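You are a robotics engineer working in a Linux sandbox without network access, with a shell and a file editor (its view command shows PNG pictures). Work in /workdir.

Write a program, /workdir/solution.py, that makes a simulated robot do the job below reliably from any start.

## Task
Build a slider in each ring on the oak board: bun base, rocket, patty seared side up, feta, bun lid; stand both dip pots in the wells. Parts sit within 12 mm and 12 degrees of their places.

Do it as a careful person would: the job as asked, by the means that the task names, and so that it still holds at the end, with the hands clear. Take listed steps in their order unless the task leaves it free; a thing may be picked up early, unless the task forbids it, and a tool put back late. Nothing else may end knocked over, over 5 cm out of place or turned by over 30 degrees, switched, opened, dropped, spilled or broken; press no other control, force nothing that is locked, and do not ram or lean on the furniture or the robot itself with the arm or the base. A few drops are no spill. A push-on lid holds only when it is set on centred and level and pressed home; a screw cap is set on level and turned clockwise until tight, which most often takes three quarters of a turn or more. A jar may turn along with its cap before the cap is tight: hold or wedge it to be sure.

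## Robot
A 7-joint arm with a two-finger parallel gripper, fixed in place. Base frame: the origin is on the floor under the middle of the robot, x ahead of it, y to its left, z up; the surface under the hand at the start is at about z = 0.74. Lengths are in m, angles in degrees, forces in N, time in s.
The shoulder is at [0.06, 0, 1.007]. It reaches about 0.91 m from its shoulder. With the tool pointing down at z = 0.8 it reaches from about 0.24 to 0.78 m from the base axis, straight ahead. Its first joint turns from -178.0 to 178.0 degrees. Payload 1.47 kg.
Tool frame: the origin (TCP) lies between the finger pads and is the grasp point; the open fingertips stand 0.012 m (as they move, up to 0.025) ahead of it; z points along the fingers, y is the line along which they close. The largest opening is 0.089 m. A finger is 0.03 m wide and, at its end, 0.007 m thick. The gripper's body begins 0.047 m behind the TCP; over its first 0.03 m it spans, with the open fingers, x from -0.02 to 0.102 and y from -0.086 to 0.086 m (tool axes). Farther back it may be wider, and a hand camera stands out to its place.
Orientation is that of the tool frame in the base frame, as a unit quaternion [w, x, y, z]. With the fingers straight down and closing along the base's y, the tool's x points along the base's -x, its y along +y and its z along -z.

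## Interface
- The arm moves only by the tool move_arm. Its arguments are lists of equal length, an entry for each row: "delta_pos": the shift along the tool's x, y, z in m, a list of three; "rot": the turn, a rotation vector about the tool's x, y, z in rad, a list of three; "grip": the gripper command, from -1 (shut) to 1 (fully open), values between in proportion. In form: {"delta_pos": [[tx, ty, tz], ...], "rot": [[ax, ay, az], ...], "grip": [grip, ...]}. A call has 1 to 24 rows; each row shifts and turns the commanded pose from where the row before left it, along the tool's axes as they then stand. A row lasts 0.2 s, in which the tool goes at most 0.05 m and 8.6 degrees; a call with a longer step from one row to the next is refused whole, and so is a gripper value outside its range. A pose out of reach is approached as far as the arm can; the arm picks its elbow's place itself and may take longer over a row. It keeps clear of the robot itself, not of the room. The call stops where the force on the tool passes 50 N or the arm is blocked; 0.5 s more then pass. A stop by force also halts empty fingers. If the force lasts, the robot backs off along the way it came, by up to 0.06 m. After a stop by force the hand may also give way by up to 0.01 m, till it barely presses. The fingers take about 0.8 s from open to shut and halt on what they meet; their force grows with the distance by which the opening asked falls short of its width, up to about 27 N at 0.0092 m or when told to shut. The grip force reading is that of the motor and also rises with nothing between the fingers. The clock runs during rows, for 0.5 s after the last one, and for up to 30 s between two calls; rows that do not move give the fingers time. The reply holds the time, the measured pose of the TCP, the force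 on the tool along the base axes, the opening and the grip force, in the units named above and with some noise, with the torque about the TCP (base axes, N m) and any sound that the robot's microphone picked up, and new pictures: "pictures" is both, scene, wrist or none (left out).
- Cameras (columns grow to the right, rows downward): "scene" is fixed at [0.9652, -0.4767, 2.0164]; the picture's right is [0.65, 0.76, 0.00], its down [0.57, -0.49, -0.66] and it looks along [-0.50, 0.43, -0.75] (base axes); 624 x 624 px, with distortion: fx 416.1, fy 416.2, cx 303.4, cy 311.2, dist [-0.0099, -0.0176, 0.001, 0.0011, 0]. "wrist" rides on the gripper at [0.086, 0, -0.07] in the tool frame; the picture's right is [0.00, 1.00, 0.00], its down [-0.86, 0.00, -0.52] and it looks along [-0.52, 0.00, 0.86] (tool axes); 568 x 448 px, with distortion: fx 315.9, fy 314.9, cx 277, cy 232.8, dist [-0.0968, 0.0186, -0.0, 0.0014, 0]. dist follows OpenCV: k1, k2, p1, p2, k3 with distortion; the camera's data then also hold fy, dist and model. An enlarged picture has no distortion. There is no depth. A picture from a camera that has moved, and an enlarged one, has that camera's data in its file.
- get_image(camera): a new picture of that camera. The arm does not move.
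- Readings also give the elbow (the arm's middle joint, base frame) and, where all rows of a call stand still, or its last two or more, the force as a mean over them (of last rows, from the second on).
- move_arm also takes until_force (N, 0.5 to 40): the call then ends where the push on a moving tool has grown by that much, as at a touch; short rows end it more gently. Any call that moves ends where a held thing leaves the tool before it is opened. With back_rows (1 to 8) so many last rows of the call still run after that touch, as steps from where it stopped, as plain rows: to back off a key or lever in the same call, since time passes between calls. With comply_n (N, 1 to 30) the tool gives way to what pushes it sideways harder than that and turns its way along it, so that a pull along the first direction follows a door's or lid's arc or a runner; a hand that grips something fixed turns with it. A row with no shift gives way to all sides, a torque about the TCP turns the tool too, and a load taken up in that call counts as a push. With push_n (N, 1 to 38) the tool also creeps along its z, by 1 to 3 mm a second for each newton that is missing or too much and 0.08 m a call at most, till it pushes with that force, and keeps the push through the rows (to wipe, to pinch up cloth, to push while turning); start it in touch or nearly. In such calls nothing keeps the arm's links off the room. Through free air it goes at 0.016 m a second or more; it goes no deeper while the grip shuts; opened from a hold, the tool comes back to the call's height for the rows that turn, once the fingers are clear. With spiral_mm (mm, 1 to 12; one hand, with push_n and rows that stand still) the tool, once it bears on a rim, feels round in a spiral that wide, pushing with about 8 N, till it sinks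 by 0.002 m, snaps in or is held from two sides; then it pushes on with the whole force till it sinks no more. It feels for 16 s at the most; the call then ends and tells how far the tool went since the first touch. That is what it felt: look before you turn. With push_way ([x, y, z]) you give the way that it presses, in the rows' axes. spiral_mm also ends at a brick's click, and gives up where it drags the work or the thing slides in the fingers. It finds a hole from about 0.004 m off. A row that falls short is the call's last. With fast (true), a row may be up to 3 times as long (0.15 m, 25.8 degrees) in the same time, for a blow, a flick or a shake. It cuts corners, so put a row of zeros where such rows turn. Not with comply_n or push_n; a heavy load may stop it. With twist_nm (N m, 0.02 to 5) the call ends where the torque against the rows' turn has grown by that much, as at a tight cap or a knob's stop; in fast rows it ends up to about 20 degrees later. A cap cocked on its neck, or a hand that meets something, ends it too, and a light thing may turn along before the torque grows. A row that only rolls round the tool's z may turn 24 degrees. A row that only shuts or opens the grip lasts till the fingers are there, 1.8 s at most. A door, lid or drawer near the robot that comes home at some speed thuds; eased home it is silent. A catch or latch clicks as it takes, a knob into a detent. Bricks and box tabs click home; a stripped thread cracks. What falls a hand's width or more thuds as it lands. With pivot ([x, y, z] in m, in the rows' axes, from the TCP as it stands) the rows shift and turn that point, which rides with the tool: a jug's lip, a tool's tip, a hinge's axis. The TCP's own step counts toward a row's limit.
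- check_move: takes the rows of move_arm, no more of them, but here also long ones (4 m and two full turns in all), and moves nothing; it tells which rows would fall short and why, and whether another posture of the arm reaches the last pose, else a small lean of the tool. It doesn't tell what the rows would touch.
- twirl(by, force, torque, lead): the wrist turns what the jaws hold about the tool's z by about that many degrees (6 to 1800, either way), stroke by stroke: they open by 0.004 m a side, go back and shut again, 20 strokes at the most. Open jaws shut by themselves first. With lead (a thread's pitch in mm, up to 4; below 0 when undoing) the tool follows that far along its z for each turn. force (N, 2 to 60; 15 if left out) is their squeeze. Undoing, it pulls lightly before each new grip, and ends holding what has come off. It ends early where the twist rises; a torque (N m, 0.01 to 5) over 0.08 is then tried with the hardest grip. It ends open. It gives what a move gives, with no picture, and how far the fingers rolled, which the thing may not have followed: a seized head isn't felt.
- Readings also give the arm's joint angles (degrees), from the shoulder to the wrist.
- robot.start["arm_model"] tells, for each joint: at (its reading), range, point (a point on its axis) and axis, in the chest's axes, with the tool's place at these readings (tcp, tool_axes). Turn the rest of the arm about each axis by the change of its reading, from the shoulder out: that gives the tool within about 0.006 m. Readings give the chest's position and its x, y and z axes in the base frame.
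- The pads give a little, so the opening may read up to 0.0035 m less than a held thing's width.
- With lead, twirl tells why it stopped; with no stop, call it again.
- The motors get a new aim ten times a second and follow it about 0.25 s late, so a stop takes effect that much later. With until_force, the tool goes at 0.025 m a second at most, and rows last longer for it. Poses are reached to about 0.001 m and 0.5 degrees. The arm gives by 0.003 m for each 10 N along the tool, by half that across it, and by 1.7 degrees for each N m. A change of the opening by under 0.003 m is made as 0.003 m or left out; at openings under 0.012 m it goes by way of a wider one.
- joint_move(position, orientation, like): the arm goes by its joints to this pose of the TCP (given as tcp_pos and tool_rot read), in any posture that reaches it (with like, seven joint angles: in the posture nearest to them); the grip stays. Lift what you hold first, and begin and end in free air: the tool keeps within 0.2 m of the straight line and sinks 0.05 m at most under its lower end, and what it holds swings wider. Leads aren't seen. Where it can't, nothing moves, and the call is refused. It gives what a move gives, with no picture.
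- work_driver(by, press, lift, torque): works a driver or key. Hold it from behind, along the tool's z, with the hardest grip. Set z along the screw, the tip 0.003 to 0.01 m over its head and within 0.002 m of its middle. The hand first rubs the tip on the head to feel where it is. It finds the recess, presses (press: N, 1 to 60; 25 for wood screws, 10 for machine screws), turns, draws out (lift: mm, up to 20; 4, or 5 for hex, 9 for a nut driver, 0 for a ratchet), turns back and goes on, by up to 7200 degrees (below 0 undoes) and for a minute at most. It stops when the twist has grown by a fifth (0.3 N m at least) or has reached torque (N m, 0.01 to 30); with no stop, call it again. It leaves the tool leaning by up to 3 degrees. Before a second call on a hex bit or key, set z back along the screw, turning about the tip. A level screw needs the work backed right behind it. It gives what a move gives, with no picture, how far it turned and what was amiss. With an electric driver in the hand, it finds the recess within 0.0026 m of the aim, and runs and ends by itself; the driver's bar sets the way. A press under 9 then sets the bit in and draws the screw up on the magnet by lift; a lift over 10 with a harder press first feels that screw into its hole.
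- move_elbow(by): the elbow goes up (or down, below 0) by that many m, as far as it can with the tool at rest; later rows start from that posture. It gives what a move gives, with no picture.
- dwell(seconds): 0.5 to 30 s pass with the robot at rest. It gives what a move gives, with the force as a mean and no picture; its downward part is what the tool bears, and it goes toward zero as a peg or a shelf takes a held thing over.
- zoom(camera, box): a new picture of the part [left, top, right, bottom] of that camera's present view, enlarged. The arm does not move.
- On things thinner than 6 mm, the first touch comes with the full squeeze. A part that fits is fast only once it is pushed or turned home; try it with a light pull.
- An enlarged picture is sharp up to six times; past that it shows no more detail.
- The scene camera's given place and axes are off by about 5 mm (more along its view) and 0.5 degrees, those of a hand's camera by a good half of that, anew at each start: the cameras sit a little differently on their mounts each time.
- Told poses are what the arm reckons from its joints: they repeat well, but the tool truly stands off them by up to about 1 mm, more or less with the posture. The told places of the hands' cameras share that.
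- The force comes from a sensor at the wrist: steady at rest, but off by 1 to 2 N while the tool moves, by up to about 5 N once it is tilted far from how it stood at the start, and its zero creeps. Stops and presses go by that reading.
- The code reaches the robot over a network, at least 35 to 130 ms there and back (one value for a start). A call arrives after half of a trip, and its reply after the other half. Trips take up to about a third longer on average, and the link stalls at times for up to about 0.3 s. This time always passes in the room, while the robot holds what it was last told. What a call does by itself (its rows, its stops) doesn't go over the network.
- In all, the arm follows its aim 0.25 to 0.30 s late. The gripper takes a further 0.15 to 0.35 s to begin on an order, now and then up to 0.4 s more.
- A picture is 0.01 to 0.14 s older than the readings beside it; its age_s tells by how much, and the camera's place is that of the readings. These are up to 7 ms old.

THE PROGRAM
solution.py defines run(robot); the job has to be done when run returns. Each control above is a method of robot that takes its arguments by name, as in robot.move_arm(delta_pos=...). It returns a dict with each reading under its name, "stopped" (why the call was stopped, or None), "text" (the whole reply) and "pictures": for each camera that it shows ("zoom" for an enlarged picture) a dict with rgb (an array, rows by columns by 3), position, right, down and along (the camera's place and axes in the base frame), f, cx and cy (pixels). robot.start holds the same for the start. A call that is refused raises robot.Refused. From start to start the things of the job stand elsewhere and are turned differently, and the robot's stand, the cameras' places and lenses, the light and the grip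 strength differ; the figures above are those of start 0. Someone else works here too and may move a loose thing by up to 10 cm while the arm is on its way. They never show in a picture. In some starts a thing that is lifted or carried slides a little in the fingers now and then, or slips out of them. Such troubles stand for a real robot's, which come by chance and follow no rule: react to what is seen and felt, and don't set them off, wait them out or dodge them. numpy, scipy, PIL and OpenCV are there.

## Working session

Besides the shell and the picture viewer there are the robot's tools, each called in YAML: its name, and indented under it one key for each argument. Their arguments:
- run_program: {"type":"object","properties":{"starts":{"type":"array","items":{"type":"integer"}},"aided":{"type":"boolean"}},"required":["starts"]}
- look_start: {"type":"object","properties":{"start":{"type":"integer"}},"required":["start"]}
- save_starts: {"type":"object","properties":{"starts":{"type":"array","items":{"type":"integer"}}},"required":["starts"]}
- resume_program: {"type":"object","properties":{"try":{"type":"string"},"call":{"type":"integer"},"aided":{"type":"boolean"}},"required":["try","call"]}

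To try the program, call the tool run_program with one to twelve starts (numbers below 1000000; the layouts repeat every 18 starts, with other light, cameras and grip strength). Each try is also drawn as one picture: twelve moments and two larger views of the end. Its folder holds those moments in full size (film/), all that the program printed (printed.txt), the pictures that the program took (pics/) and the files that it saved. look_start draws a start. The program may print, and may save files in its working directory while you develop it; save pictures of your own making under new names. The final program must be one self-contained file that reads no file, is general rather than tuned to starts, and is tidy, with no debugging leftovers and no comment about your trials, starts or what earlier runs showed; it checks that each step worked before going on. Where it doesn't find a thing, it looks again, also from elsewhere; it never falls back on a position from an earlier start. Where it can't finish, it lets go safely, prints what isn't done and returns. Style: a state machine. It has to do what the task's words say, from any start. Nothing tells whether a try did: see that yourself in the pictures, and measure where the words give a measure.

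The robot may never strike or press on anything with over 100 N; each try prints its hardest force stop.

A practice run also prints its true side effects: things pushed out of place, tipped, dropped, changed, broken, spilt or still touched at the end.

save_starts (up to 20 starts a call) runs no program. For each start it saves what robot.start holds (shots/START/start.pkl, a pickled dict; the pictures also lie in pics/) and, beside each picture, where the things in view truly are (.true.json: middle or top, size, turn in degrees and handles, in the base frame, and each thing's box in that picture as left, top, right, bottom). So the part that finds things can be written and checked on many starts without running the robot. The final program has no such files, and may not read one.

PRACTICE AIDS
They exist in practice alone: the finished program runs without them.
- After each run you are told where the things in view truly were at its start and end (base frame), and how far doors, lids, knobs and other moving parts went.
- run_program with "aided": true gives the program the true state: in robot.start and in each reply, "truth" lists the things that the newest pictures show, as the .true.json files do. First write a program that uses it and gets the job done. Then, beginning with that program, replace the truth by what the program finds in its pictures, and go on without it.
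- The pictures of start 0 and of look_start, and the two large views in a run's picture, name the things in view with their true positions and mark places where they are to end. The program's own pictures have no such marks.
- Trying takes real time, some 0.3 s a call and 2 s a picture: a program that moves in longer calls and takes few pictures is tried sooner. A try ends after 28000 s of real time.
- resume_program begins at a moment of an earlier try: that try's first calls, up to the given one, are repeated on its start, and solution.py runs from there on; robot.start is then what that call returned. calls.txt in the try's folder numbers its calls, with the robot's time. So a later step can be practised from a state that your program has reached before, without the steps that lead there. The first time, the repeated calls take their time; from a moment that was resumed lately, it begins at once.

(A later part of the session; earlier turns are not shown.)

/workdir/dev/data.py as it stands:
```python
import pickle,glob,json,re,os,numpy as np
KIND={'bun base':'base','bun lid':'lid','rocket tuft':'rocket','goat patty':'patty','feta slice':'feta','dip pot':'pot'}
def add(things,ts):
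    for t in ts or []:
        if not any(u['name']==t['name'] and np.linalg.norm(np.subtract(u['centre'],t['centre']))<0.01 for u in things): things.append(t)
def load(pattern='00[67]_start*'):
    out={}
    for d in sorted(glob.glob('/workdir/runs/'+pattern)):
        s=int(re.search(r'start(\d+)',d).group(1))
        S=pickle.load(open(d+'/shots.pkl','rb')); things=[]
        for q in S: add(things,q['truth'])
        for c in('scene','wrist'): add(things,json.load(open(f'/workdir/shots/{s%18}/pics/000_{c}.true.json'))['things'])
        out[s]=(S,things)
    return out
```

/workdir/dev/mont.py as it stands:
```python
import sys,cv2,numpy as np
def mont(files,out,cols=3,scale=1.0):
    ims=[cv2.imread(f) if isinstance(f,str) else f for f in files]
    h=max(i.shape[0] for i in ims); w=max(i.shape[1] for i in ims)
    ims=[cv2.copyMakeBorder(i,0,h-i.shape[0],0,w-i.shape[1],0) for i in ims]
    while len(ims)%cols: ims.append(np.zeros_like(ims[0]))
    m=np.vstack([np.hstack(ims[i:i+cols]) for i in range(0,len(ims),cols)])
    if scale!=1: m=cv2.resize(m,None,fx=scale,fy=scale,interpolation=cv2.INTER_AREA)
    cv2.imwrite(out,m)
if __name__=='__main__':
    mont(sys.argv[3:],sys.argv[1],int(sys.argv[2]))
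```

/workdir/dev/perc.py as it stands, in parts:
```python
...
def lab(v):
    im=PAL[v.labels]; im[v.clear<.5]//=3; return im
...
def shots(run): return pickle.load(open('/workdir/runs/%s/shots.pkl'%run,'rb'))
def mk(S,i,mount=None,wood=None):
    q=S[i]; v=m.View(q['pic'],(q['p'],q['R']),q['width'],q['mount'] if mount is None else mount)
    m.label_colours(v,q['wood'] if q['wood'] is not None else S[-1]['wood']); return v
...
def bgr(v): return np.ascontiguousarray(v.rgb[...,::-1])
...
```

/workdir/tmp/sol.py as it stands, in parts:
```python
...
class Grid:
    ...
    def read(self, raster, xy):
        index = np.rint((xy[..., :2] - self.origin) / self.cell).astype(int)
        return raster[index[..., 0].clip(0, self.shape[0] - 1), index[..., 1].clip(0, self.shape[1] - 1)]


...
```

run_program:
  starts: [36,37,38,39]
  aided: true

```text
start 36: the program ran to its end; ended at 674 s after 409 calls; force stops 0; side effects: none; picture: runs/009_start36/film.png
truly, at the start (base frame, m): oak tasting board middle [0.545, 0.02, 0.749], turned -89.0 degrees; bun base middle [0.334, 0.337, 0.756], turned 170.0 degrees; bun base middle [0.422, 0.347, 0.756], turned -83.0 degrees; bun base middle [0.503, 0.459, 0.748], turned -90.0 degrees; rocket tuft middle [0.384, -0.185, 0.753], turned -33.0 degrees; rocket tuft middle [0.467, -0.217, 0.753], turned -23.0 degrees; rocket tuft middle [0.781, -0.234, 0.745], turned -130.0 degrees; goat patty middle [0.327, -0.301, 0.749], turned -64.0 degrees; goat patty middle [0.502, -0.31, 0.757], turned -163.0 degrees; goat patty middle [0.693, -0.186, 0.749], turned 19.0 degrees; feta slice middle [0.423, -0.34, 0.753], turned 79.0 degrees; feta slice middle [0.33, -0.406, 0.745], turned 66.0 degrees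; feta slice middle [0.615, -0.408, 0.753], turned 63.0 degrees; bun lid middle [0.368, 0.247, 0.759], turned 170.0 degrees; bun lid middle [0.336, 0.427, 0.751], turned -28.0 degrees; bun lid middle [0.523, 0.373, 0.759], turned -138.0 degrees
truly, at the end (base frame, m): oak tasting board middle [0.545, 0.02, 0.749], turned -89.0 degrees; bun base middle [0.583, -0.074, 0.766], turned -116.0 degrees; bun base middle [0.578, 0.116, 0.766], turned -113.0 degrees; rocket tuft middle [0.579, 0.116, 0.779], turned -2.0 degrees; rocket tuft middle [0.579, -0.073, 0.779], turned -99.0 degrees; goat patty middle [0.577, 0.117, 0.793], turned 28.0 degrees; bun lid middle [0.582, -0.073, 0.823], turned 144.0 degrees; bun lid middle [0.578, 0.117, 0.823], turned -51.0 degrees; bun lid middle [0.579, 0.021, 0.823], turned 157.0 degrees; dip pot middle [0.496, 0.067, 0.767], turned -135.0 degrees; dip pot middle [0.498, -0.029, 0.767], turned -98.0 degrees
All three sliders and both pots are in place.
t 674 calls 409 ['113:AIM>CARRY(rocket)', '119:CHOOSE>SURVEY(rocket)', '314:AIM>CARRY(dip pot)', '320:CHOOSE>SURVEY(dip pot)', '367:AIM>CARRY(dip pot)', '373:CHOOSE>SURVEY(dip pot)']

start 37: the program ran to its end; ended at 892 s after 542 calls; force stops 0; side effects: none; picture: runs/009_start37/film.png
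truly, at the start (base frame, m): oak tasting board middle [0.456, 0.154, 0.749], turned 170.0 degrees; bun base middle [0.249, 0.405, 0.756], turned 0.0 degrees; bun base middle [0.214, 0.489, 0.753], turned -27.0 degrees; bun base middle [0.44, 0.434, 0.756], turned -176.0 degrees; rocket tuft middle [0.395, -0.099, 0.753], turned -95.0 degrees; rocket tuft middle [0.488, -0.123, 0.753], turned -176.0 degrees; goat patty middle [0.316, -0.21, 0.757], turned 150.0 degrees; goat patty middle [0.45, -0.195, 0.757], turned 80.0 degrees; goat patty middle [0.63, -0.146, 0.749], turned -34.0 degrees; feta slice middle [0.488, -0.297, 0.753], turned -56.0 degrees; bun lid middle [0.3, 0.56, 0.751], turned -99.0 degrees; bun lid middle [0.354, 0.347, 0.759], turned -143.0 degrees; bun lid middle [0.44, 0.347, 0.759], turned -96.0 degrees; dip pot middle [0.618, 0.456, 0.758], turned 38.0 degrees; dip pot middle [0.587, 0.359, 0.758], turned 144.0 degrees; filling board middle [0.402, -0.21, 0.744], turned -90.0 degrees
truly, at the end (base frame, m): oak tasting board middle [0.456, 0.154, 0.749], turned 170.0 degrees; bun base middle [0.545, 0.102, 0.766], turned -33.0 degrees; bun base middle [0.451, 0.118, 0.766], turned -130.0 degrees; bun base middle [0.356, 0.133, 0.766], turned 170.0 degrees; rocket tuft middle [0.453, 0.118, 0.779], turned 143.0 degrees; rocket tuft middle [0.541, 0.102, 0.779], turned -48.0 degrees; rocket tuft middle [0.355, 0.133, 0.779], turned -156.0 degrees; goat patty middle [0.542, 0.103, 0.793], turned -177.0 degrees; goat patty middle [0.447, 0.118, 0.793], turned 102.0 degrees; goat patty middle [0.357, 0.135, 0.793], turned 27.0 degrees; feta slice middle [0.228, -0.211, 0.745], turned 51.0 degrees; bun lid middle [0.356, 0.136, 0.823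], turned -61.0 degrees; bun lid middle [0.354, 0.347, 0.759], turned -144.0 degrees; bun lid middle [0.545, 0.102, 0.823], turned -104.0 degrees; dip pot middle [0.418, 0.208, 0.767], turned 45.0 degrees; dip pot middle [0.511, 0.191, 0.767], turned -169.0 degrees
Not done: ring 2 lacks feta, bun lid.
t 892 calls 541 ['33:AIM>CARRY(bun base)', '39:CHOOSE>SURVEY(bun base)', '222:CHOOSE>SURVEY(feta)', '256:CHOOSE>SURVEY(feta)', '271:CHOOSE>SURVEY(feta)', '284:CHOOSE>SURVEY(feta)', '323:CARRY>RECOVER(bun lid)', '326:RECOVER>SURVEY(bun lid)', '387:AIM>CARRY(dip pot)', '393:CHOOSE>SURVEY(dip pot)', '439:GRIP>RECOVER(dip pot)', '440:RECOVER>SURVEY(dip pot)', '466:AIM>CARRY(dip pot)', '472:CHOOSE>SURVEY(dip pot)', '502:GRIP>RECOVER(dip pot)', '503:RECOVER>SURVEY(dip pot)']

start 38: the program ran to its end; ended at 702 s after 433 calls; force stops 0; side effects: none; picture: runs/009_start38/film.png
truly, at the start (base frame, m): oak tasting board middle [0.584, 0.071, 0.749], turned -99.0 degrees; bun base middle [0.393, 0.425, 0.756], turned 45.0 degrees; bun base middle [0.476, 0.462, 0.748], turned -85.0 degrees; bun base middle [0.587, 0.463, 0.748], turned -117.0 degrees; rocket tuft middle [0.385, -0.17, 0.745], turned -123.0 degrees; rocket tuft middle [0.429, -0.084, 0.745], turned 72.0 degrees; rocket tuft middle [0.658, -0.14, 0.753], turned 14.0 degrees; goat patty middle [0.467, -0.244, 0.757], turned 110.0 degrees; goat patty middle [0.552, -0.26, 0.757], turned -163.0 degrees; goat patty middle [0.749, -0.156, 0.749], turned -101.0 degrees; feta slice middle [0.395, -0.351, 0.745], turned 151.0 degrees; feta slice middle [0.552, -0.347, 0.753], turned -103.0 degrees; feta slice middle [0.669, -0.324, 0.753], turned -178.0 degrees; bun lid middle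 [0.416, 0.298, 0.759], turned 171.0 degrees; bun lid middle [0.502, 0.3, 0.759], turned -142.0 degrees; bun lid middle [0.582, 0.34, 0.759], turned -91.0 degrees
truly, at the end (base frame, m): oak tasting board middle [0.579, 0.038, 0.749], turned -96.0 degrees; bun base middle [0.616, 0.035, 0.766], turned 22.0 degrees; bun base middle [0.623, 0.13, 0.766], turned -134.0 degrees; rocket tuft middle [0.625, 0.13, 0.779], turned 54.0 degrees; rocket tuft middle [0.613, 0.035, 0.779], turned 27.0 degrees; goat patty middle [0.625, 0.13, 0.793], turned -80.0 degrees; bun lid middle [0.625, 0.13, 0.823], turned 172.0 degrees; bun lid middle [0.604, -0.059, 0.823], turned -156.0 degrees; bun lid middle [0.613, 0.035, 0.823], turned -94.0 degrees; dip pot middle [0.527, -0.004, 0.767], turned 44.0 degrees; dip pot middle [0.537, 0.091, 0.767], turned -30.0 degrees
All three sliders and both pots are in place.
t 702 calls 433 ['288:AIM>CARRY(dip pot)', '294:CHOOSE>SURVEY(dip pot)', '335:AIM>CARRY(dip pot)', '341:CHOOSE>SURVEY(dip pot)', '366:AIM>CARRY(dip pot)', '372:CHOOSE>SURVEY(dip pot)']

start 39: the program ran to its end; ended at 758 s after 419 calls; force stops 0; side effects: none; picture: runs/009_start39/film.png
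truly, at the start (base frame, m): oak tasting board middle [0.449, 0.01, 0.749], turned -89.0 degrees; bun base middle [0.217, 0.347, 0.754], turned 105.0 degrees; bun base middle [0.415, 0.451, 0.748], turned 175.0 degrees; bun base middle [0.44, 0.334, 0.756], turned -176.0 degrees; rocket tuft middle [0.251, -0.175, 0.749], turned -29.0 degrees; rocket tuft middle [0.395, -0.209, 0.753], turned 71.0 degrees; rocket tuft middle [0.671, -0.142, 0.745], turned -10.0 degrees; goat patty middle [0.262, -0.296, 0.754], turned 27.0 degrees; goat patty middle [0.475, -0.375, 0.757], turned 167.0 degrees; goat patty middle [0.496, -0.211, 0.757], turned -101.0 degrees; bun lid middle [0.301, 0.403, 0.755], turned -179.0 degrees; bun lid middle [0.353, 0.326, 0.759], turned -61.0 degrees; bun lid middle [0.44, 0.247, 0.759], turned -96.0 degrees; dip pot middle [0.542, 0.326, 0.766], turned 141.0 degrees; dip pot middle [0.624, 0.317, 0.758], turned 172.0 degrees; bun board middle [0.397, 0.29, 0.744], turned -90.0 degrees
truly, at the end (base frame, m): oak tasting board middle [0.449, 0.01, 0.749], turned -89.0 degrees; bun base middle [0.487, 0.011, 0.766], turned -50.0 degrees; bun base middle [0.482, 0.105, 0.766], turned 161.0 degrees; bun base middle [0.487, -0.084, 0.766], turned 150.0 degrees; rocket tuft middle [0.485, 0.011, 0.779], turned -124.0 degrees; rocket tuft middle [0.484, 0.105, 0.779], turned 98.0 degrees; rocket tuft middle [0.487, -0.085, 0.779], turned -7.0 degrees; goat patty middle [0.482, 0.011, 0.793], turned -178.0 degrees; goat patty middle [0.486, -0.085, 0.793], turned 178.0 degrees; goat patty middle [0.482, 0.106, 0.793], turned -81.0 degrees; bun lid middle [0.484, 0.01, 0.823], turned 114.0 degrees; bun lid middle [0.483, 0.106, 0.823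], turned -74.0 degrees; bun lid middle [0.487, -0.085, 0.823], turned -121.0 degrees; dip pot middle [0.405, -0.039, 0.767], turned 100.0 degrees; dip pot middle [0.401, 0.056, 0.767], turned 162.0 degrees
All three sliders and both pots are in place.
t 758 calls 419 ['256:GRIP>RECOVER(bun lid)', '259:RECOVER>SURVEY(bun lid)', '321:AIM>CARRY(dip pot)', '327:CHOOSE>SURVEY(dip pot)', '372:AIM>CARRY(dip pot)', '378:CHOOSE>SURVEY(dip pot)']
```

```bash
cd /workdir; cat > dev/ev.py <<'E'
import sys,glob,re
# context round the events of runs
ctx=int(sys.argv[2]) if len(sys.argv)>2 else 2
for d in sorted(glob.glob('/workdir/runs/'+sys.argv[1]+'*')):
    L=open(d+'/log.txt').read().splitlines(); print('==',d.split('/')[-1]); keep=set()
    for i,l in enumerate(L):
        if re.search('RECOVER|>SURVEY|SURVEY>|DOUBT|STOP|NOT SEATED',l): keep|=set(range(max(0,i-ctx),min(len(L),i+2))) if not 'SURVEY>' in l else {i}
    for i in sorted(keep): print(re.sub(r' mount .*? top',' top',L[i])[:170])
E
python3 dev/ev.py 009_start37 2;  grep -n -A7 'dip pot at' runs/009_start36/log.txt | cut -c1-150 | tail -22
```

```text
== 009_start37
22 44s SURVEY>CHOOSE {'dip pot': 2, 'patty': 3, 'bun base': 3, 'feta': 3, 'bun lid': 3, 'rocket': 3} top 757.7 seats [0, 0, 0, 0, 0] board err [ 0.1 -1.4] -0.1
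31 64s GRIP>CARRY ask 45.0 w 46.4 gf 2.5 calls 7 hold [-0.4  0.  25.7]
32 69s CARRY>AIM gf 2.4 J [ -4.  19.  16. 122.  -8.  40. -14.]
  SEAT DOUBT
33 69s AIM>CARRY before [ 0.1  0.5 -5.8] tilt 0/0 after [-5.6  0.5 -5.8] tilt 0/0
38 82s SET_DOWN>CHECK at [0.5 0.3 5.9] F [-0.1, -0.2, 0.4] touch
39 82s CHECK>CHOOSE 
39 82s CHOOSE>SURVEY 
54 99s SURVEY>CHOOSE {'dip pot': 3, 'patty': 3, 'feta': 2, 'bun base': 3, 'bun lid': 3, 'rocket': 3} top 757.7 seats [0, 0, 0, 0, 0] board err [ 0.1 -1.4] -0.1
220 396s CHOOSE>APPROACH feta at [ 315.4 -298.3  747.7] -> ring 1
222 400s APPROACH>CHOOSE 
222 400s CHOOSE>SURVEY 
236 418s SURVEY>CHOOSE {'dip pot': 3, 'bun lid': 3, 'feta': 1} top 757.7 seats [3, 3, 4, 0, 0] board err [ 0.1 -1.4] -0.1
255 454s SET_DOWN>CHECK at [ 0.7 -0.3 -0.6] F [0.2, -0.3, 0.6] 
256 454s CHECK>CHOOSE true [ 2.6 -0.  -0.2] tilt 0/0 seen [ 2.1 -1.6]
256 454s CHOOSE>SURVEY 
271 473s SURVEY>CHOOSE {'dip pot': 2, 'bun lid': 3} top 757.7 seats [4, 3, 4, 0, 0] board err [ 0.1 -1.4] -0.1
271 473s CHOOSE>SURVEY 
284 489s SURVEY>CHOOSE {'bun lid': 3, 'dip pot': 2} top 757.7 seats [4, 3, 4, 0, 0] board err [ 0.1 -1.4] -0.1
284 489s CHOOSE>SURVEY 
297 508s SURVEY>CHOOSE {'dip pot': 3, 'bun lid': 3} top 757.7 seats [4, 3, 4, 0, 0] board err [ 0.1 -1.4] -0.1
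315 539s APPROACH>GRIP err [1.9 1.2 0.3] tilt 0/0 cost 0.6 lean 0 op 78 J [ 31.   8.  19. 130.  -4.  43.   3.]
322 549s GRIP>CARRY ask 45.0 w 46.0 gf 2.9 calls 7 hold [ 0.6  0.  26.6]
  STOP 323 move_arm stopped in row 5: the held thing left the tool; the commanded pose is now the measured one [-0.3, 0.0, 0.0]
323 551s CARRY>RECOVER gf 0.1 J [ 28.   8.  19. 137.  -4.  36.  -9.]
326 555s RECOVER>SURVEY 
340 570s SURVEY>CHOOSE {'dip pot': 3, 'bun lid': 2} top 757.7 seats [5, 3, 4, 0, 0] board err [ 0.1 -1.4] -0.1
385 646s GRIP>CARRY ask 46.0 w 49.6 gf 9.0 calls 7 hold [-3.6 -0.  43.5]
386 651s CARRY>AIM gf 8.3 J [-30.   4.  57. 144.  12.  30. -74.]
  SEAT DOUBT
387 651s AIM>CARRY before [ 1.  -0.3 -0.9] tilt 0/0 after [ 0.3 -0.3 -0.9] tilt 0/0
392 662s SET_DOWN>CHECK at [0.1 0.1 1.3] F [0.2, -0.2, -0.2] touch
393 662s CHECK>CHOOSE 
393 662s CHOOSE>SURVEY 
408 681s SURVEY>CHOOSE {'dip pot': 3, 'bun lid': 1} top 757.7 seats [5, 3, 5, 0, 0] board err [ 0.1 -1.4] -0.1
417 697s GRIP>CARRY ask 46.0 w 49.1 gf 6.9 calls 7 hold [ 0.6 -0.  41.2]
418 701s CARRY>AIM gf 7.1 J [ 21.   5.   9. 140.  -1.  36.  -9.]
  SEAT DOUBT
419 701s AIM>SET_DOWN before [ 1.4 -0.1 -0. ] tilt 0/0 after [ 0.2 -0.1 -0. ] tilt 0/0
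424 710s CHOOSE>APPROACH dip pot at [ 233.  -221.6  739.7] -> well 1
427 719s APPROACH>GRIP err n/a cost 6.8 lean 0 op 74 J [-40. -28. -13. 163.  -9.  44.  47.]
439 736s GRIP>RECOVER ask 38.1 w 37.6 gf 0.0 calls 12
440 737s RECOVER>SURVEY 
455 754s SURVEY>CHOOSE {'dip pot': 2, 'bun lid': 1} top 757.7 seats [5, 3, 5, 0, 1] board err [ 0.1 -1.4] -0.1
464 771s GRIP>CARRY ask 46.0 w 49.6 gf 7.0 calls 7 hold [-0.7  0.  41.3]
465 775s CARRY>AIM gf 7.4 J [ 14.  17.   9. 124.  -4.  39. -27.]
  SEAT DOUBT
466 775s AIM>CARRY before [1.1 0.3 0.3] tilt 0/0 after [0.3 0.3 0.3] tilt 0/0
471 787s SET_DOWN>CHECK at [ 0.2 -0.1  0.3] F [-0.5, -0.3, 0.1] touch
472 787s CHECK>CHOOSE 
472 787s CHOOSE>SURVEY 
487 806s SURVEY>CHOOSE {'dip pot': 2, 'bun lid': 1} top 757.7 seats [5, 3, 5, 0, 1] board err [ 0.1 -1.4] -0.1
487 806s CHOOSE>APPROACH dip pot at [ 233.  -221.6  739.7] -> well 1
490 816s APPROACH>GRIP err n/a cost 6.9 lean 0 op 74 J [-41. -28. -12. 163.  -8.  44.  46.]
502 833s GRIP>RECOVER ask 38.1 w 38.0 gf 0.0 calls 12
503 834s RECOVER>SURVEY 
518 853s SURVEY>CHOOSE {'dip pot': 2, 'bun lid': 1} top 757.7 seats [5, 3, 5, 0, 1] board err [ 0.1 -1.4] -0.1
531 874s GRIP>CARRY ask 44.4 w 48.3 gf 8.3 calls 11 hold [ 0.   0.  42.4]
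532 878s CARRY>AIM gf 8.2 J [ 14.  17.   9. 123.  -4.  40. -28.]
  SEAT DOUBT
533 878s AIM>SET_DOWN before [ 0.5 -0.  -0. ] tilt 0/0 after [ 0.9 -0.  -0. ] tilt 0/0
132-350 584s CARRY>AIM gf 10.8 J [-16.   5.  10. 142.  12.  26. -53.]
133-  SEAT DOUBT
134-351 584s AIM>SET_DOWN before [-0.1 -0.3  0.6] tilt 0/0 after [-0.8 -0.3  0.6] tilt 0/0
135-355 592s SET_DOWN>CHECK at [ 0.1 -0.4  1.5] F [0.7, 0.1, 0.1] touch
136-356 592s CHECK>CHOOSE true [-0.5 -0.8  2.5] tilt 0/0 seen [-0.6  0.4]
137:356 592s CHOOSE>APPROACH dip pot at [629.9 285.4 746.5] -> well 1
138-358 596s APPROACH>GRIP err [-0.2  0.2  1.5] tilt 0/0 cost 0.0 lean 0 op 74 J [ 16.  40.  15.  80. -11.  62.   6.]
139-365 607s GRIP>CARRY ask 46.0 w 49.3 gf 7.7 calls 7 hold [-0.4 -0.  41.4]
140-366 611s CARRY>AIM gf 7.9 J [ -3.   9.  12. 134.  -3.  37.  -8.]
141-  SEAT DOUBT
142-367 611s AIM>CARRY before [0.  0.1 0.6] tilt 0/0 after [0.2 0.1 0.6] tilt 0/0
143-368 615s CARRY>SET_DOWN gf 8.4 J [ 17.  43.  14.  83. -11.  56.  17.]
144-372 623s SET_DOWN>CHECK at [ 0.4 -0.   0. ] F [0.2, -0.1, 0.2] touch
--
148:387 638s CHOOSE>APPROACH dip pot at [627.3 284.6 746.5] -> well 1
149-389 644s APPROACH>GRIP err [ 0.8 -0.2  1.5] tilt 0/0 cost 0.0 lean 0 op 74 J [19. 38. 10. 82. -7. 60.  4.]
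150-396 654s GRIP>CARRY ask 46.0 w 49.7 gf 8.2 calls 7 hold [-0.3 -0.  42.1]
151-397 658s CARRY>AIM gf 7.6 J [  3.   9.   6. 134.  -2.  37.  -9.]
152-  SEAT DOUBT
153-398 658s AIM>SET_DOWN before [-0.1  0.5  1. ] tilt 0/0 after [0.1 0.5 1. ] tilt 0/0
154-402 667s SET_DOWN>CHECK at [-0.1  0.1  1.5] F [0.2, -0.3, 0.2] touch
155-403 667s CHECK>CHOOSE true [0.1 0.1 2.5] tilt 0/0 seen [-0.   0.8]
```

```bash
cd /workdir && cat > tmp/a.py <<'E'
import sys; sys.path.insert(0,'/workdir/dev')
from perc import *
S=shots('009_start37'); ims=[]
def at(n): return [i for i,s in enumerate(S) if s['n']==n][0]
for n in (24,33,222,387): v=mk(S,at(n)); ims+=[bgr(v)]
i=at(222); 
for j in range(i+1,i+7):
    v=mk(S,j)
    if j in (i+1,i+2): ims+=[bgr(v),lab(v)]
i=at(340); ims+=[bgr(mk(S,i))]
mont(ims,'tmp/m1.png',3,1.0)
print([(t['name'],t['centre'],t['tilt']) for t in S[at(24)]['truth'] if 'base' in t['name']])
print([(t['name'],t['centre'],t['tilt']) for t in S[at(33)]['truth'] if 'base' in t['name']],S[at(33)]['p'])
for n in (22,54,222,236,340): print(n,[(t['centre'],t['tilt']) for j in range(at(n)-5,at(n)+1) for t in S[j]['truth'] if 'feta' in t['name']])
E
python3 tmp/a.py; sed -n 1,8p runs/009_start37/log.txt | cut -c1-200
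```

```text
[('bun base', [0.249, 0.405, 0.756], 0), ('bun base', [0.214, 0.489, 0.753], 13), ('bun base', [0.44, 0.434, 0.756], 0)]
[('bun base', [0.249, 0.405, 0.756], 0), ('bun base', [0.214, 0.489, 0.753], 13), ('bun base', [0.544, 0.102, 0.784], 0)] [0.5 0.1 0.8]
22 44s SURVEY>CHOOSE {'dip pot': 2, 'patty': 3, 'bun base': 3, 'feta': 3, 'bun lid': 3, 'rocket': 3} mount [-0.9  2.  -0.3] [-3.8 -1.4  2.6] top 757.7 seats [0, 0, 0, 0, 0] board err [ 0.1 -1.4] -0.1
22 44s CHOOSE>APPROACH bun base at [440.2 431.7 747.7] -> ring 1
24 52s APPROACH>GRIP err [0.1 1.9 0.3] tilt 0/0 cost 0.0 lean 0 op 78 J [ 27.  30.  25. 100. -16.  54.  10.]
31 64s GRIP>CARRY ask 45.0 w 46.4 gf 2.5 calls 7 hold [-0.4  0.  25.7]
32 69s CARRY>AIM gf 2.4 J [ -4.  19.  16. 122.  -8.  40. -14.]
  SEAT DOUBT
33 69s AIM>CARRY before [ 0.1  0.5 -5.8] tilt 0/0 after [-5.6  0.5 -5.8] tilt 0/0
34 74s CARRY>SET_DOWN gf 2.7 J [ 29.  33.  23. 103. -18.  47.  22.]Traceback (most recent call last):
  File "/workdir/tmp/a.py", line 14, in <module>
    for n in (22,54,222,236,340): print(n,[(t['centre'],t['tilt']) for j in range(at(n)-5,at(n)+1) for t in S[j]['truth'] if 'feta' in t['name']])
                                                                                  ~~^^^
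  File "/workdir/tmp/a.py", line 4, in at
    def at(n): return [i for i,s in enumerate(S) if s['n']==n][0]
                      ~~~~~~~~~~~~~~~~~~~~~~~~~~~~~~~~~~~~~~~~^^^
IndexError: list index out of range
```

View /workdir/tmp/m1.png

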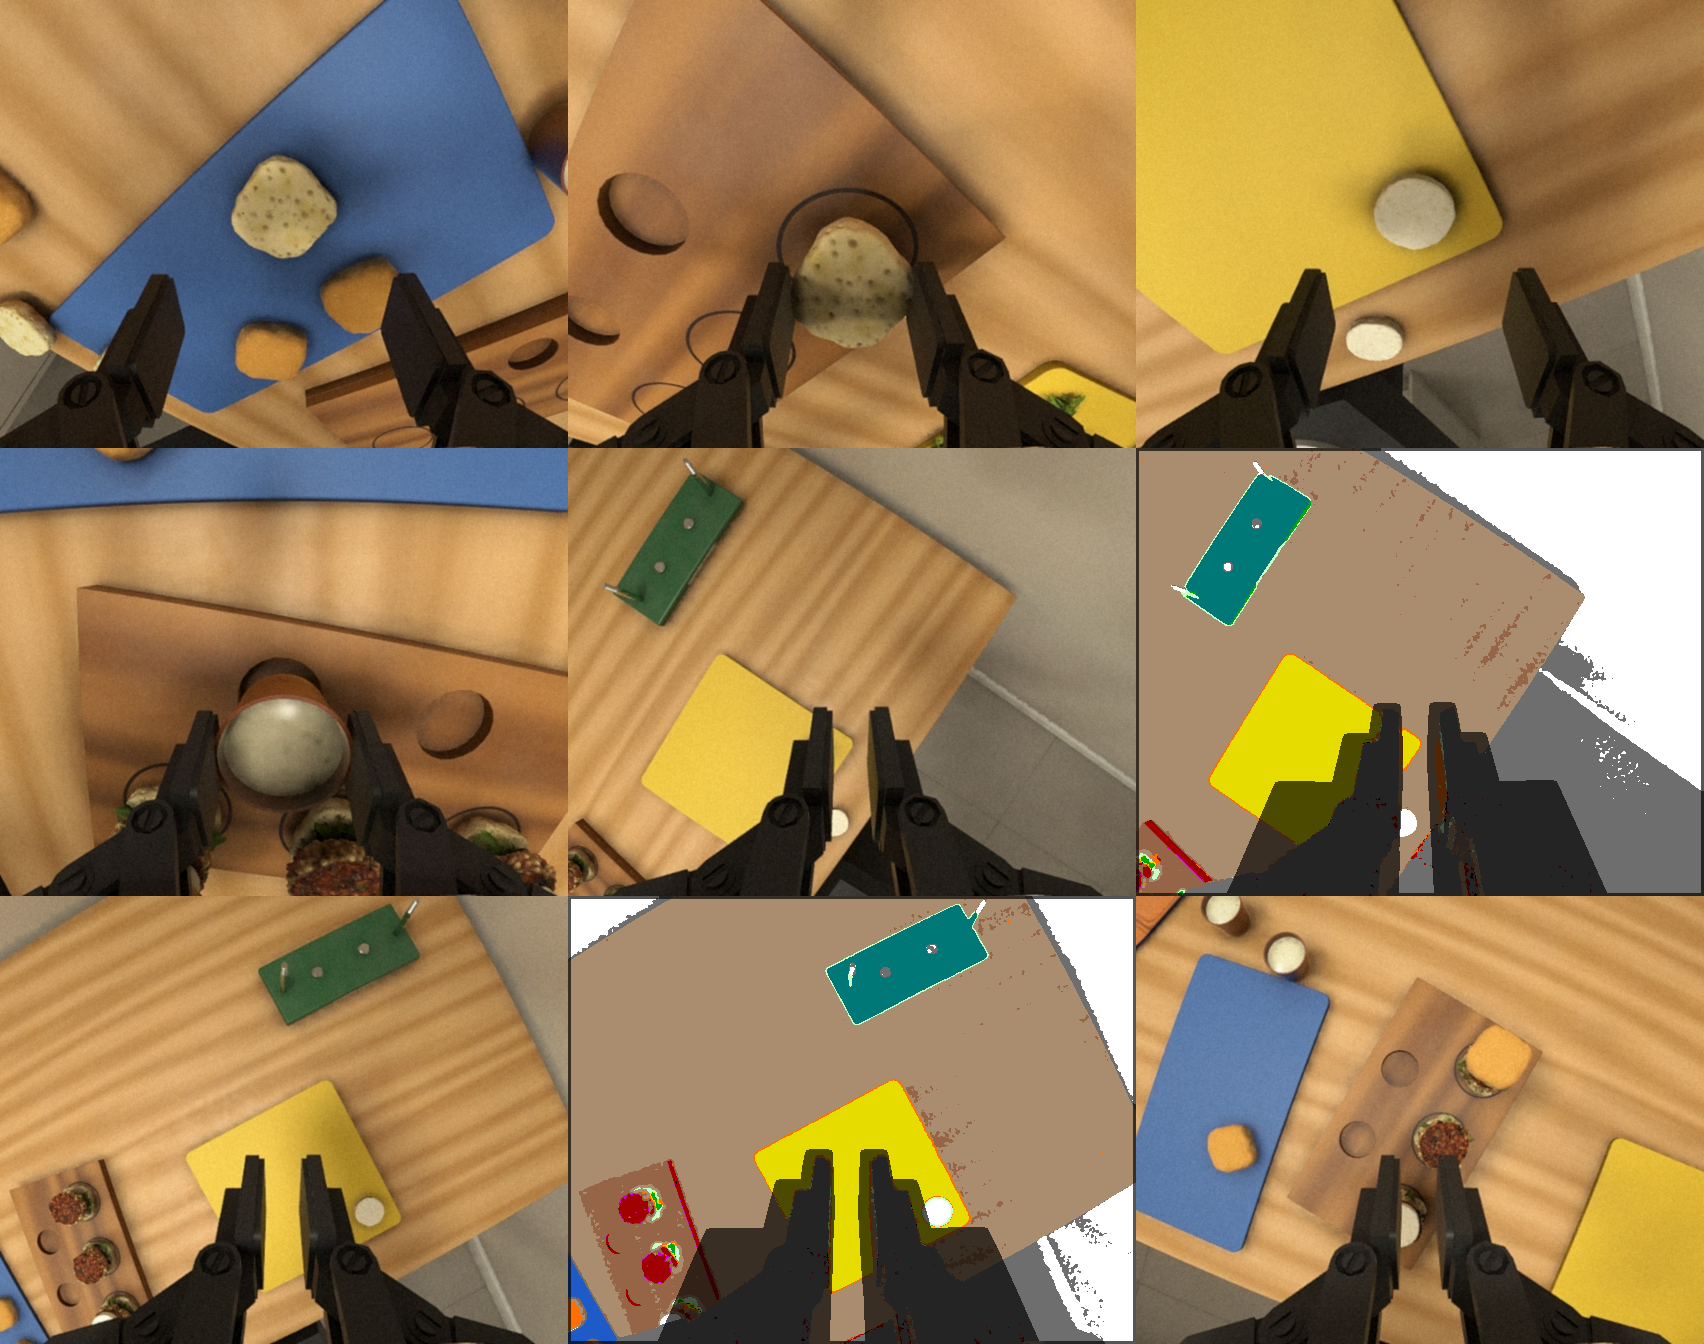

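```bash
cd /workdir && head -9 runs/009_start38/log.txt | cut -c1-200; python3 dev/ev.py 009_start39 3 | head -12; python3 dev/ev.py 009_start36 2 | sed -n 2,8p; python3 dev/ev.py 009_start38 2 | sed -n 2,30p; cat > tmp/a.py <<'E'
import sys; sys.path.insert(0,'/workdir/dev')
from perc import *
S=shots('009_start38')
print([(s['n'],s['tag'],[t['centre'][:2] for t in s['truth'] if 'oak' in t['name']]) for s in S[:14]])
ims=[]
for run,ns in (('009_start36',(113,)),('009_start39',(249,250,251,252))):
    S=shots(run)
    for s in S:
        if s['n'] in ns: ims.append(np.ascontiguousarray(s['pic']['rgb'][...,::-1]))
mont(ims,'tmp/m1.png',3,1.0)
C=pickle.load(open('runs/009_start39/calls.pkl','rb'))
for n,name,k,r in C[247:259]:
    if 'tcp_pos' in r: print(n,name,len(k.get('grip',[])),k.get('until_force',''),'t',r['time_s'],r['tcp_pos'],r['ft_force'],r['width'],r['gripper_force'],(r['stopped'] or '')[:90])
E
python3 tmp/a.py
```

```text
22 41s SURVEY>CHOOSE {'dip pot': 2, 'patty': 3, 'feta': 3, 'bun lid': 3, 'bun base': 3, 'rocket': 3} mount [2.1 0.5 2.8] [-0.3  3.8 -0.7] top 758.1 seats [0, 0, 0, 0, 0] board err [-0.2 -0.8] -0.0
22 41s CHOOSE>APPROACH bun base at [586.8 462.9 740.1] -> ring 3
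24 50s APPROACH>GRIP err [ 0.   0.6 -0.1] tilt 0/0 cost 1.4 lean 0 op 78 J [ 35.  59.  14.  50. -13.  73. -45.]
31 62s GRIP>CARRY ask 45.0 w 46.4 gf 3.8 calls 7 hold [ 0.2 -0.  26.8]
33 69s CARRY>AIM gf 3.5 J [ -0.  26.  -3. 110.   2.  45. -21.]
34 69s AIM>SET_DOWN before [ 0.4 -0.4  0.2] tilt 0/0 after [ 1.4 -0.4  0.2] tilt 0/0
38 76s SET_DOWN>CHECK at [ 1.  -0.   0.2] F [-0.4, -0.1, 0.6] touch
39 76s CHECK>CHOOSE true [ 1.5 -0.4 -0.1] tilt 0/0 seen [ 1.5 -1.5]
39 76s CHOOSE>APPROACH bun base at [391.9 423.7 748.1] -> ring 2
== 009_start39
22 44s SURVEY>CHOOSE {'dip pot': 2, 'patty': 3, 'feta': 3, 'bun base': 3, 'bun lid': 3, 'rocket': 3} top 757.7 seats [0, 0, 0, 0, 0] board err [-0.3 -0.7] 0.5
247 471s CHECK>CHOOSE true [ 0.8 -0.3 -0.7] tilt 0/0 seen [ 0.2 -1.6]
247 471s CHOOSE>APPROACH bun lid at [351.4 325.6 747.7] -> ring 2
249 476s APPROACH>GRIP err [ 1.4 -0.6  0.3] tilt 0/0 cost 0.1 lean 0 op 78 J [  5.   6.  43. 134.  -6.  42.   5.]
  STOP 256 move_arm stopped in row 5: the held thing left the tool; the commanded pose is now the measured one [0.4, 0.3, 0.3]
256 487s GRIP>RECOVER ask 45.0 w 45.2 gf 0.0 calls 7 hold [ 0.2 -0.  26.2]
259 490s RECOVER>SURVEY 
273 507s SURVEY>CHOOSE {'dip pot': 2, 'bun lid': 2} top 757.7 seats [4, 4, 5, 0, 0] board err [-0.3 -0.7] 0.5
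308 572s APPROACH>GRIP err [0.8 0.  0.3] tilt 0/0 cost 0.1 lean 0 op 74 J [25. 28. 10. 98. -6. 55.  4.]
319 588s GRIP>CARRY ask 43.8 w 48.0 gf 8.5 calls 11 hold [ 0.5  0.  41.5]
320 594s CARRY>AIM gf 8.0 J [ -0.  -7.  -7. 154.  -1.  34.   0.]
22 41s SURVEY>CHOOSE {'dip pot': 2, 'feta': 3, 'patty': 3, 'bun lid': 3, 'bun base': 3, 'rocket': 3} top 756.5 seats [0, 0, 0, 0, 0] board err [-1.   0.4] 0.2
111 194s GRIP>CARRY ask 45.5 w 47.2 gf 3.8 calls 7 hold [-9.6 -0.  28.1]
112 199s CARRY>AIM gf 4.6 J [ 30.  21. -34. 123. -13.  32.  78.]
  SEAT DOUBT
113 199s AIM>CARRY before [-0.9  0.3  1. ] tilt 0/0 after [-3.8  0.3  1. ] tilt 0/0
118 211s SET_DOWN>CHECK at [-0.7 -1.1  0.2] F [0.1, -0.2, 0.8] touch
119 211s CHECK>CHOOSE 
22 41s SURVEY>CHOOSE {'dip pot': 2, 'patty': 3, 'feta': 3, 'bun lid': 3, 'bun base': 3, 'rocket': 3} top 758.1 seats [0, 0, 0, 0, 0] board err [-0.2 -0.8] -0.0
286 477s GRIP>CARRY ask 44.1 w 48.0 gf 10.8 calls 11 hold [ 0.4  0.  41.2]
287 482s CARRY>AIM gf 10.5 J [ 19.  14. -15. 127.   6.  39. -14.]
  SEAT DOUBT
288 482s AIM>CARRY before [ 1.1 -0.1 -0.9] tilt 0/0 after [ 1.  -0.1 -0.9] tilt 0/0
293 493s SET_DOWN>CHECK at [0.3 0.2 0.4] F [0.2, 0.0, 1.6] 
294 493s CHECK>CHOOSE 
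294 493s CHOOSE>SURVEY 
308 510s SURVEY>CHOOSE {'dip pot': 2} top 758.1 seats [5, 5, 5, 0, 0] board err [-0.2 -0.8] -0.0
317 526s GRIP>CARRY ask 46.0 w 49.6 gf 7.8 calls 7 hold [ 0.   0.  42.8]
318 530s CARRY>AIM gf 7.6 J [  1.  14.   2. 127.  -0.  39. -10.]
  SEAT DOUBT
319 530s AIM>SET_DOWN before [ 1.8 -0.3 -0.3] tilt 0/0 after [ 1.4 -0.3 -0.3] tilt 0/0
333 554s GRIP>CARRY ask 46.0 w 49.6 gf 9.3 calls 7 hold [-8.  -0.  45.3]
334 559s CARRY>AIM gf 9.3 J [ 52.  17. -32. 129. -20.  30.  83.]
  SEAT DOUBT
335 559s AIM>CARRY before [-0.4  0.5 -0.4] tilt 0/0 after [-0.8  0.5 -0.4] tilt 0/0
340 570s SET_DOWN>CHECK at [-0.   0.3  0.2] F [-0.3, 0.2, 0.9] touch
341 570s CHECK>CHOOSE 
341 570s CHOOSE>SURVEY 
355 585s SURVEY>CHOOSE {'dip pot': 1} top 758.1 seats [5, 5, 5, 0, 0] board err [-0.2 -0.8] -0.0
364 602s GRIP>CARRY ask 46.0 w 48.8 gf 5.4 calls 7 hold [-0.1  0.  41.9]
365 606s CARRY>AIM gf 6.2 J [  2.  13.   2. 128.  -0.  39. -10.]
  SEAT DOUBT
366 606s AIM>CARRY before n/a after n/a
371 618s SET_DOWN>CHECK at [-0.9  0.2  0. ] F [0.0, -0.4, 0.3] touch
372 618s CHECK>CHOOSE 
372 618s CHOOSE>SURVEY 
387 636s SURVEY>CHOOSE {'dip pot': 2} top 758.1 seats [5, 5, 5, 0, 0] board err [-0.2 -0.9] 0.2
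[(3, 'SURVEY ', [[0.584, 0.071]]), (5, 'SURVEY ', [[0.584, 0.071]]), (7, 'SURVEY ', [[0.584, 0.071]]), (9, 'SURVEY ', [[0.584, 0.071]]), (11, 'SURVEY ', [[0.584, 0.071]]), (13, 'SURVEY ', [[0.584, 0.071]]), (15, 'SURVEY ', [[0.584, 0.071]]), (18, 'SURVEY ', [[0.584, 0.071]]), (20, 'SURVEY ', [[0.584, 0.071]]), (24, 'APPROACH bun base', [[0.584, 0.071]]), (34, 'AIM bun base', [[0.584, 0.071]]), (39, 'CHECK bun base', [[0.584, 0.071]]), (41, 'APPROACH bun base', [[0.584, 0.071]]), (51, 'AIM bun base', [[0.584, 0.071]])]
248 move_arm 17  t 475.9 [0.3491, 0.3258, 0.8439] [0.3, 0.1, 0.3] 0.078 0.1 
250 move_arm 4  t 478.0 [0.3521, 0.3249, 0.8047] [0.3, 0.1, 0.2] 0.078 0.0 
251 move_arm 8 3.5 t 480.3 [0.3516, 0.3253, 0.7734] [0.7, 0.4, 0.0] 0.078 0.0 
252 move_arm 1  t 481.2 [0.3516, 0.3252, 0.7735] [0.8, 0.3, 0.1] 0.078 0.1 
253 move_arm 1  t 482.7 [0.3517, 0.3253, 0.7738] [0.7, 0.2, 1.0] 0.0468 3.6 
254 dwell 0  t 483.8 [0.3517, 0.3253, 0.7739] [0.9, 0.5, 1.2] 0.0464 1.8 
255 dwell 0  t 485.0 [0.3517, 0.3252, 0.7739] [0.9, 0.5, 1.3] 0.0464 3.0 
256 move_arm 5  t 486.8 [0.3512, 0.3251, 0.794] [0.4, 0.3, 0.3] 0.0452 0.0 stopped in row 5: the held thing left the tool; the commanded pose is now the measured one
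257 dwell 0  t 487.9 [0.3511, 0.3251, 0.7939] [0.3, 0.2, 0.3] 0.0452 0.1 
258 dwell 0  t 489.1 [0.3511, 0.3251, 0.7939] [0.5, 0.2, 0.3] 0.0452 0.0 
259 move_arm 1  t 490.5 [0.3511, 0.3251, 0.7939] [0.4, 0.1, 0.3] 0.064 0.1 
```

View /workdir/tmp/m1.png

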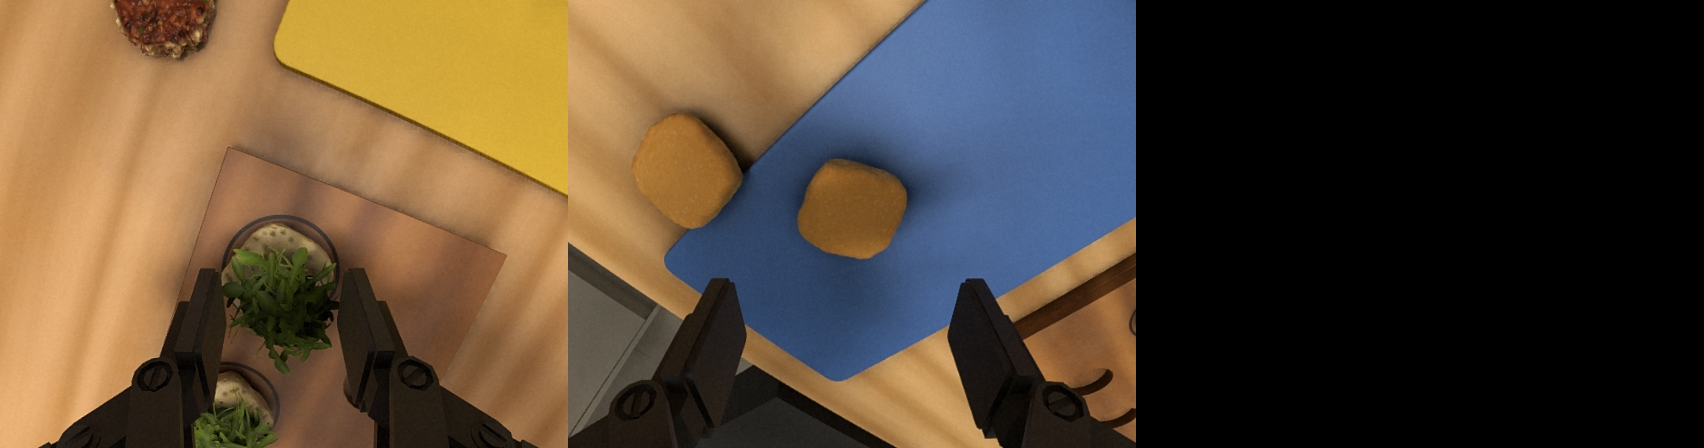

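```bash
cd /workdir && awk '$1>=319' runs/009_start38/log.txt | sed 's/ mount .* top/ top/' | cut -c1-150 | grep -v DOUBT | grep -v 'CARRY>' ; cat > tmp/a.py <<'E'
import sys; sys.path.insert(0,'/workdir/dev')
from perc import *
S=shots('009_start38')
print([(s['n'],[t['centre'][:2] for t in s['truth'] if 'oak' in t['name']]) for s in S if s['n']>320 and s['tag'][:3]!='SUR'])
ims=[]
for s in S:
    if s['n'] in (355,366,387,433): ims.append(np.ascontiguousarray(s['pic']['rgb'][...,::-1]))
mont(ims,'tmp/m1.png',2,1.0)
E
python3 tmp/a.py
```

```text
319 530s AIM>SET_DOWN before [ 1.8 -0.3 -0.3] tilt 0/0 after [ 1.4 -0.3 -0.3] tilt 0/0
323 539s SET_DOWN>CHECK at [-0.1 -0.2  0.9] F [-0.5, -0.4, 0.5] touch
324 539s CHECK>CHOOSE true [1.1 0.  0.9] tilt 0/0 seen [-0.2 -1. ]
324 539s CHOOSE>APPROACH dip pot at [759.  325.3 740.1] -> well 1
326 544s APPROACH>GRIP err [-0.7  0.9 -0.1] tilt 0/0 cost 3.4 lean 20 op 74 J [21. 53.  7. 63. -7. 44.  3.]
333 554s GRIP>CARRY ask 46.0 w 49.6 gf 9.3 calls 7 hold [-8.  -0.  45.3]
335 559s AIM>CARRY before [-0.4  0.5 -0.4] tilt 0/0 after [-0.8  0.5 -0.4] tilt 0/0
340 570s SET_DOWN>CHECK at [-0.   0.3  0.2] F [-0.3, 0.2, 0.9] touch
341 570s CHECK>CHOOSE 
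341 570s CHOOSE>SURVEY 
355 585s SURVEY>CHOOSE {'dip pot': 1} top 758.1 seats [5, 5, 5, 0, 0] board err [-0.2 -0.8] -0.0
355 585s CHOOSE>APPROACH dip pot at [646.3 299.6 748.1] -> well 2
357 591s APPROACH>GRIP err n/a cost 0.0 lean 0 op 74 J [22. 44.  8. 72. -6. 65.  3.]
364 602s GRIP>CARRY ask 46.0 w 48.8 gf 5.4 calls 7 hold [-0.1  0.  41.9]
366 606s AIM>CARRY before n/a after n/a
371 618s SET_DOWN>CHECK at [-0.9  0.2  0. ] F [0.0, -0.4, 0.3] touch
372 618s CHECK>CHOOSE 
372 618s CHOOSE>SURVEY 
387 636s SURVEY>CHOOSE {'dip pot': 2} top 758.1 seats [5, 5, 5, 0, 0] board err [-0.2 -0.9] 0.2
387 636s CHOOSE>APPROACH dip pot at [527.8  -3.7 758.1] -> well 2
389 641s APPROACH>GRIP err [-4.8  0.7 -9.1] tilt 0/0 cost 0.0 lean 0 op 74 J [  2.   7.  -2. 126.   0.  47.  -0.]
400 657s GRIP>CARRY ask 43.9 w 48.0 gf 9.5 calls 11 hold [-0.4  0.  41.6]
402 658s AIM>SET_DOWN before [-5.4  0.4 -8.9] tilt 0/0 after [-9.3  0.4 -8.9] tilt 0/0
405 663s SET_DOWN>CHECK at [ 0.2 -0.5 18.9] F [-0.2, -0.5, 0.4] touch
406 663s CHECK>CHOOSE true [-0.3  0.4  0.9] tilt 0/0 seen [-0.6 -0.4]
406 663s CHOOSE>APPROACH dip pot at [647.5 299.6 748.1] -> well 1
408 667s APPROACH>GRIP err [ 0.2  0.6 -0.1] tilt 0/0 cost 0.0 lean 0 op 74 J [21. 44.  9. 72. -7. 65.  3.]
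419 681s GRIP>CARRY ask 44.0 w 48.8 gf 12.2 calls 11 hold [-0. -0. 42.]
421 685s AIM>SET_DOWN before [ 0.5  0.2 -0.2] tilt 0/0 after [ 0.6  0.2 -0.2] tilt 0/0
425 693s SET_DOWN>CHECK at [-0.1  0.5  1. ] F [0.2, 0.0, 0.2] touch
426 693s CHECK>CHOOSE true [0.4 0.8 0.9] tilt 0/0 seen [-0.1 -0.8]
426 693s CHOOSE>REVIEW 
431 699s REVIEW>END 
[(324, [[0.584, 0.071]]), (326, [[0.584, 0.071]]), (335, [[0.584, 0.071]]), (341, [[0.584, 0.071]]), (357, [[0.584, 0.071]]), (366, [[0.579, 0.039]]), (372, [[0.579, 0.039]]), (389, [[0.579, 0.039]]), (402, [[0.579, 0.038]]), (406, [[0.579, 0.038]]), (408, [[0.579, 0.038]]), (421, [[0.579, 0.038]]), (426, [[0.579, 0.038]]), (431, [[0.579, 0.038]])]
```

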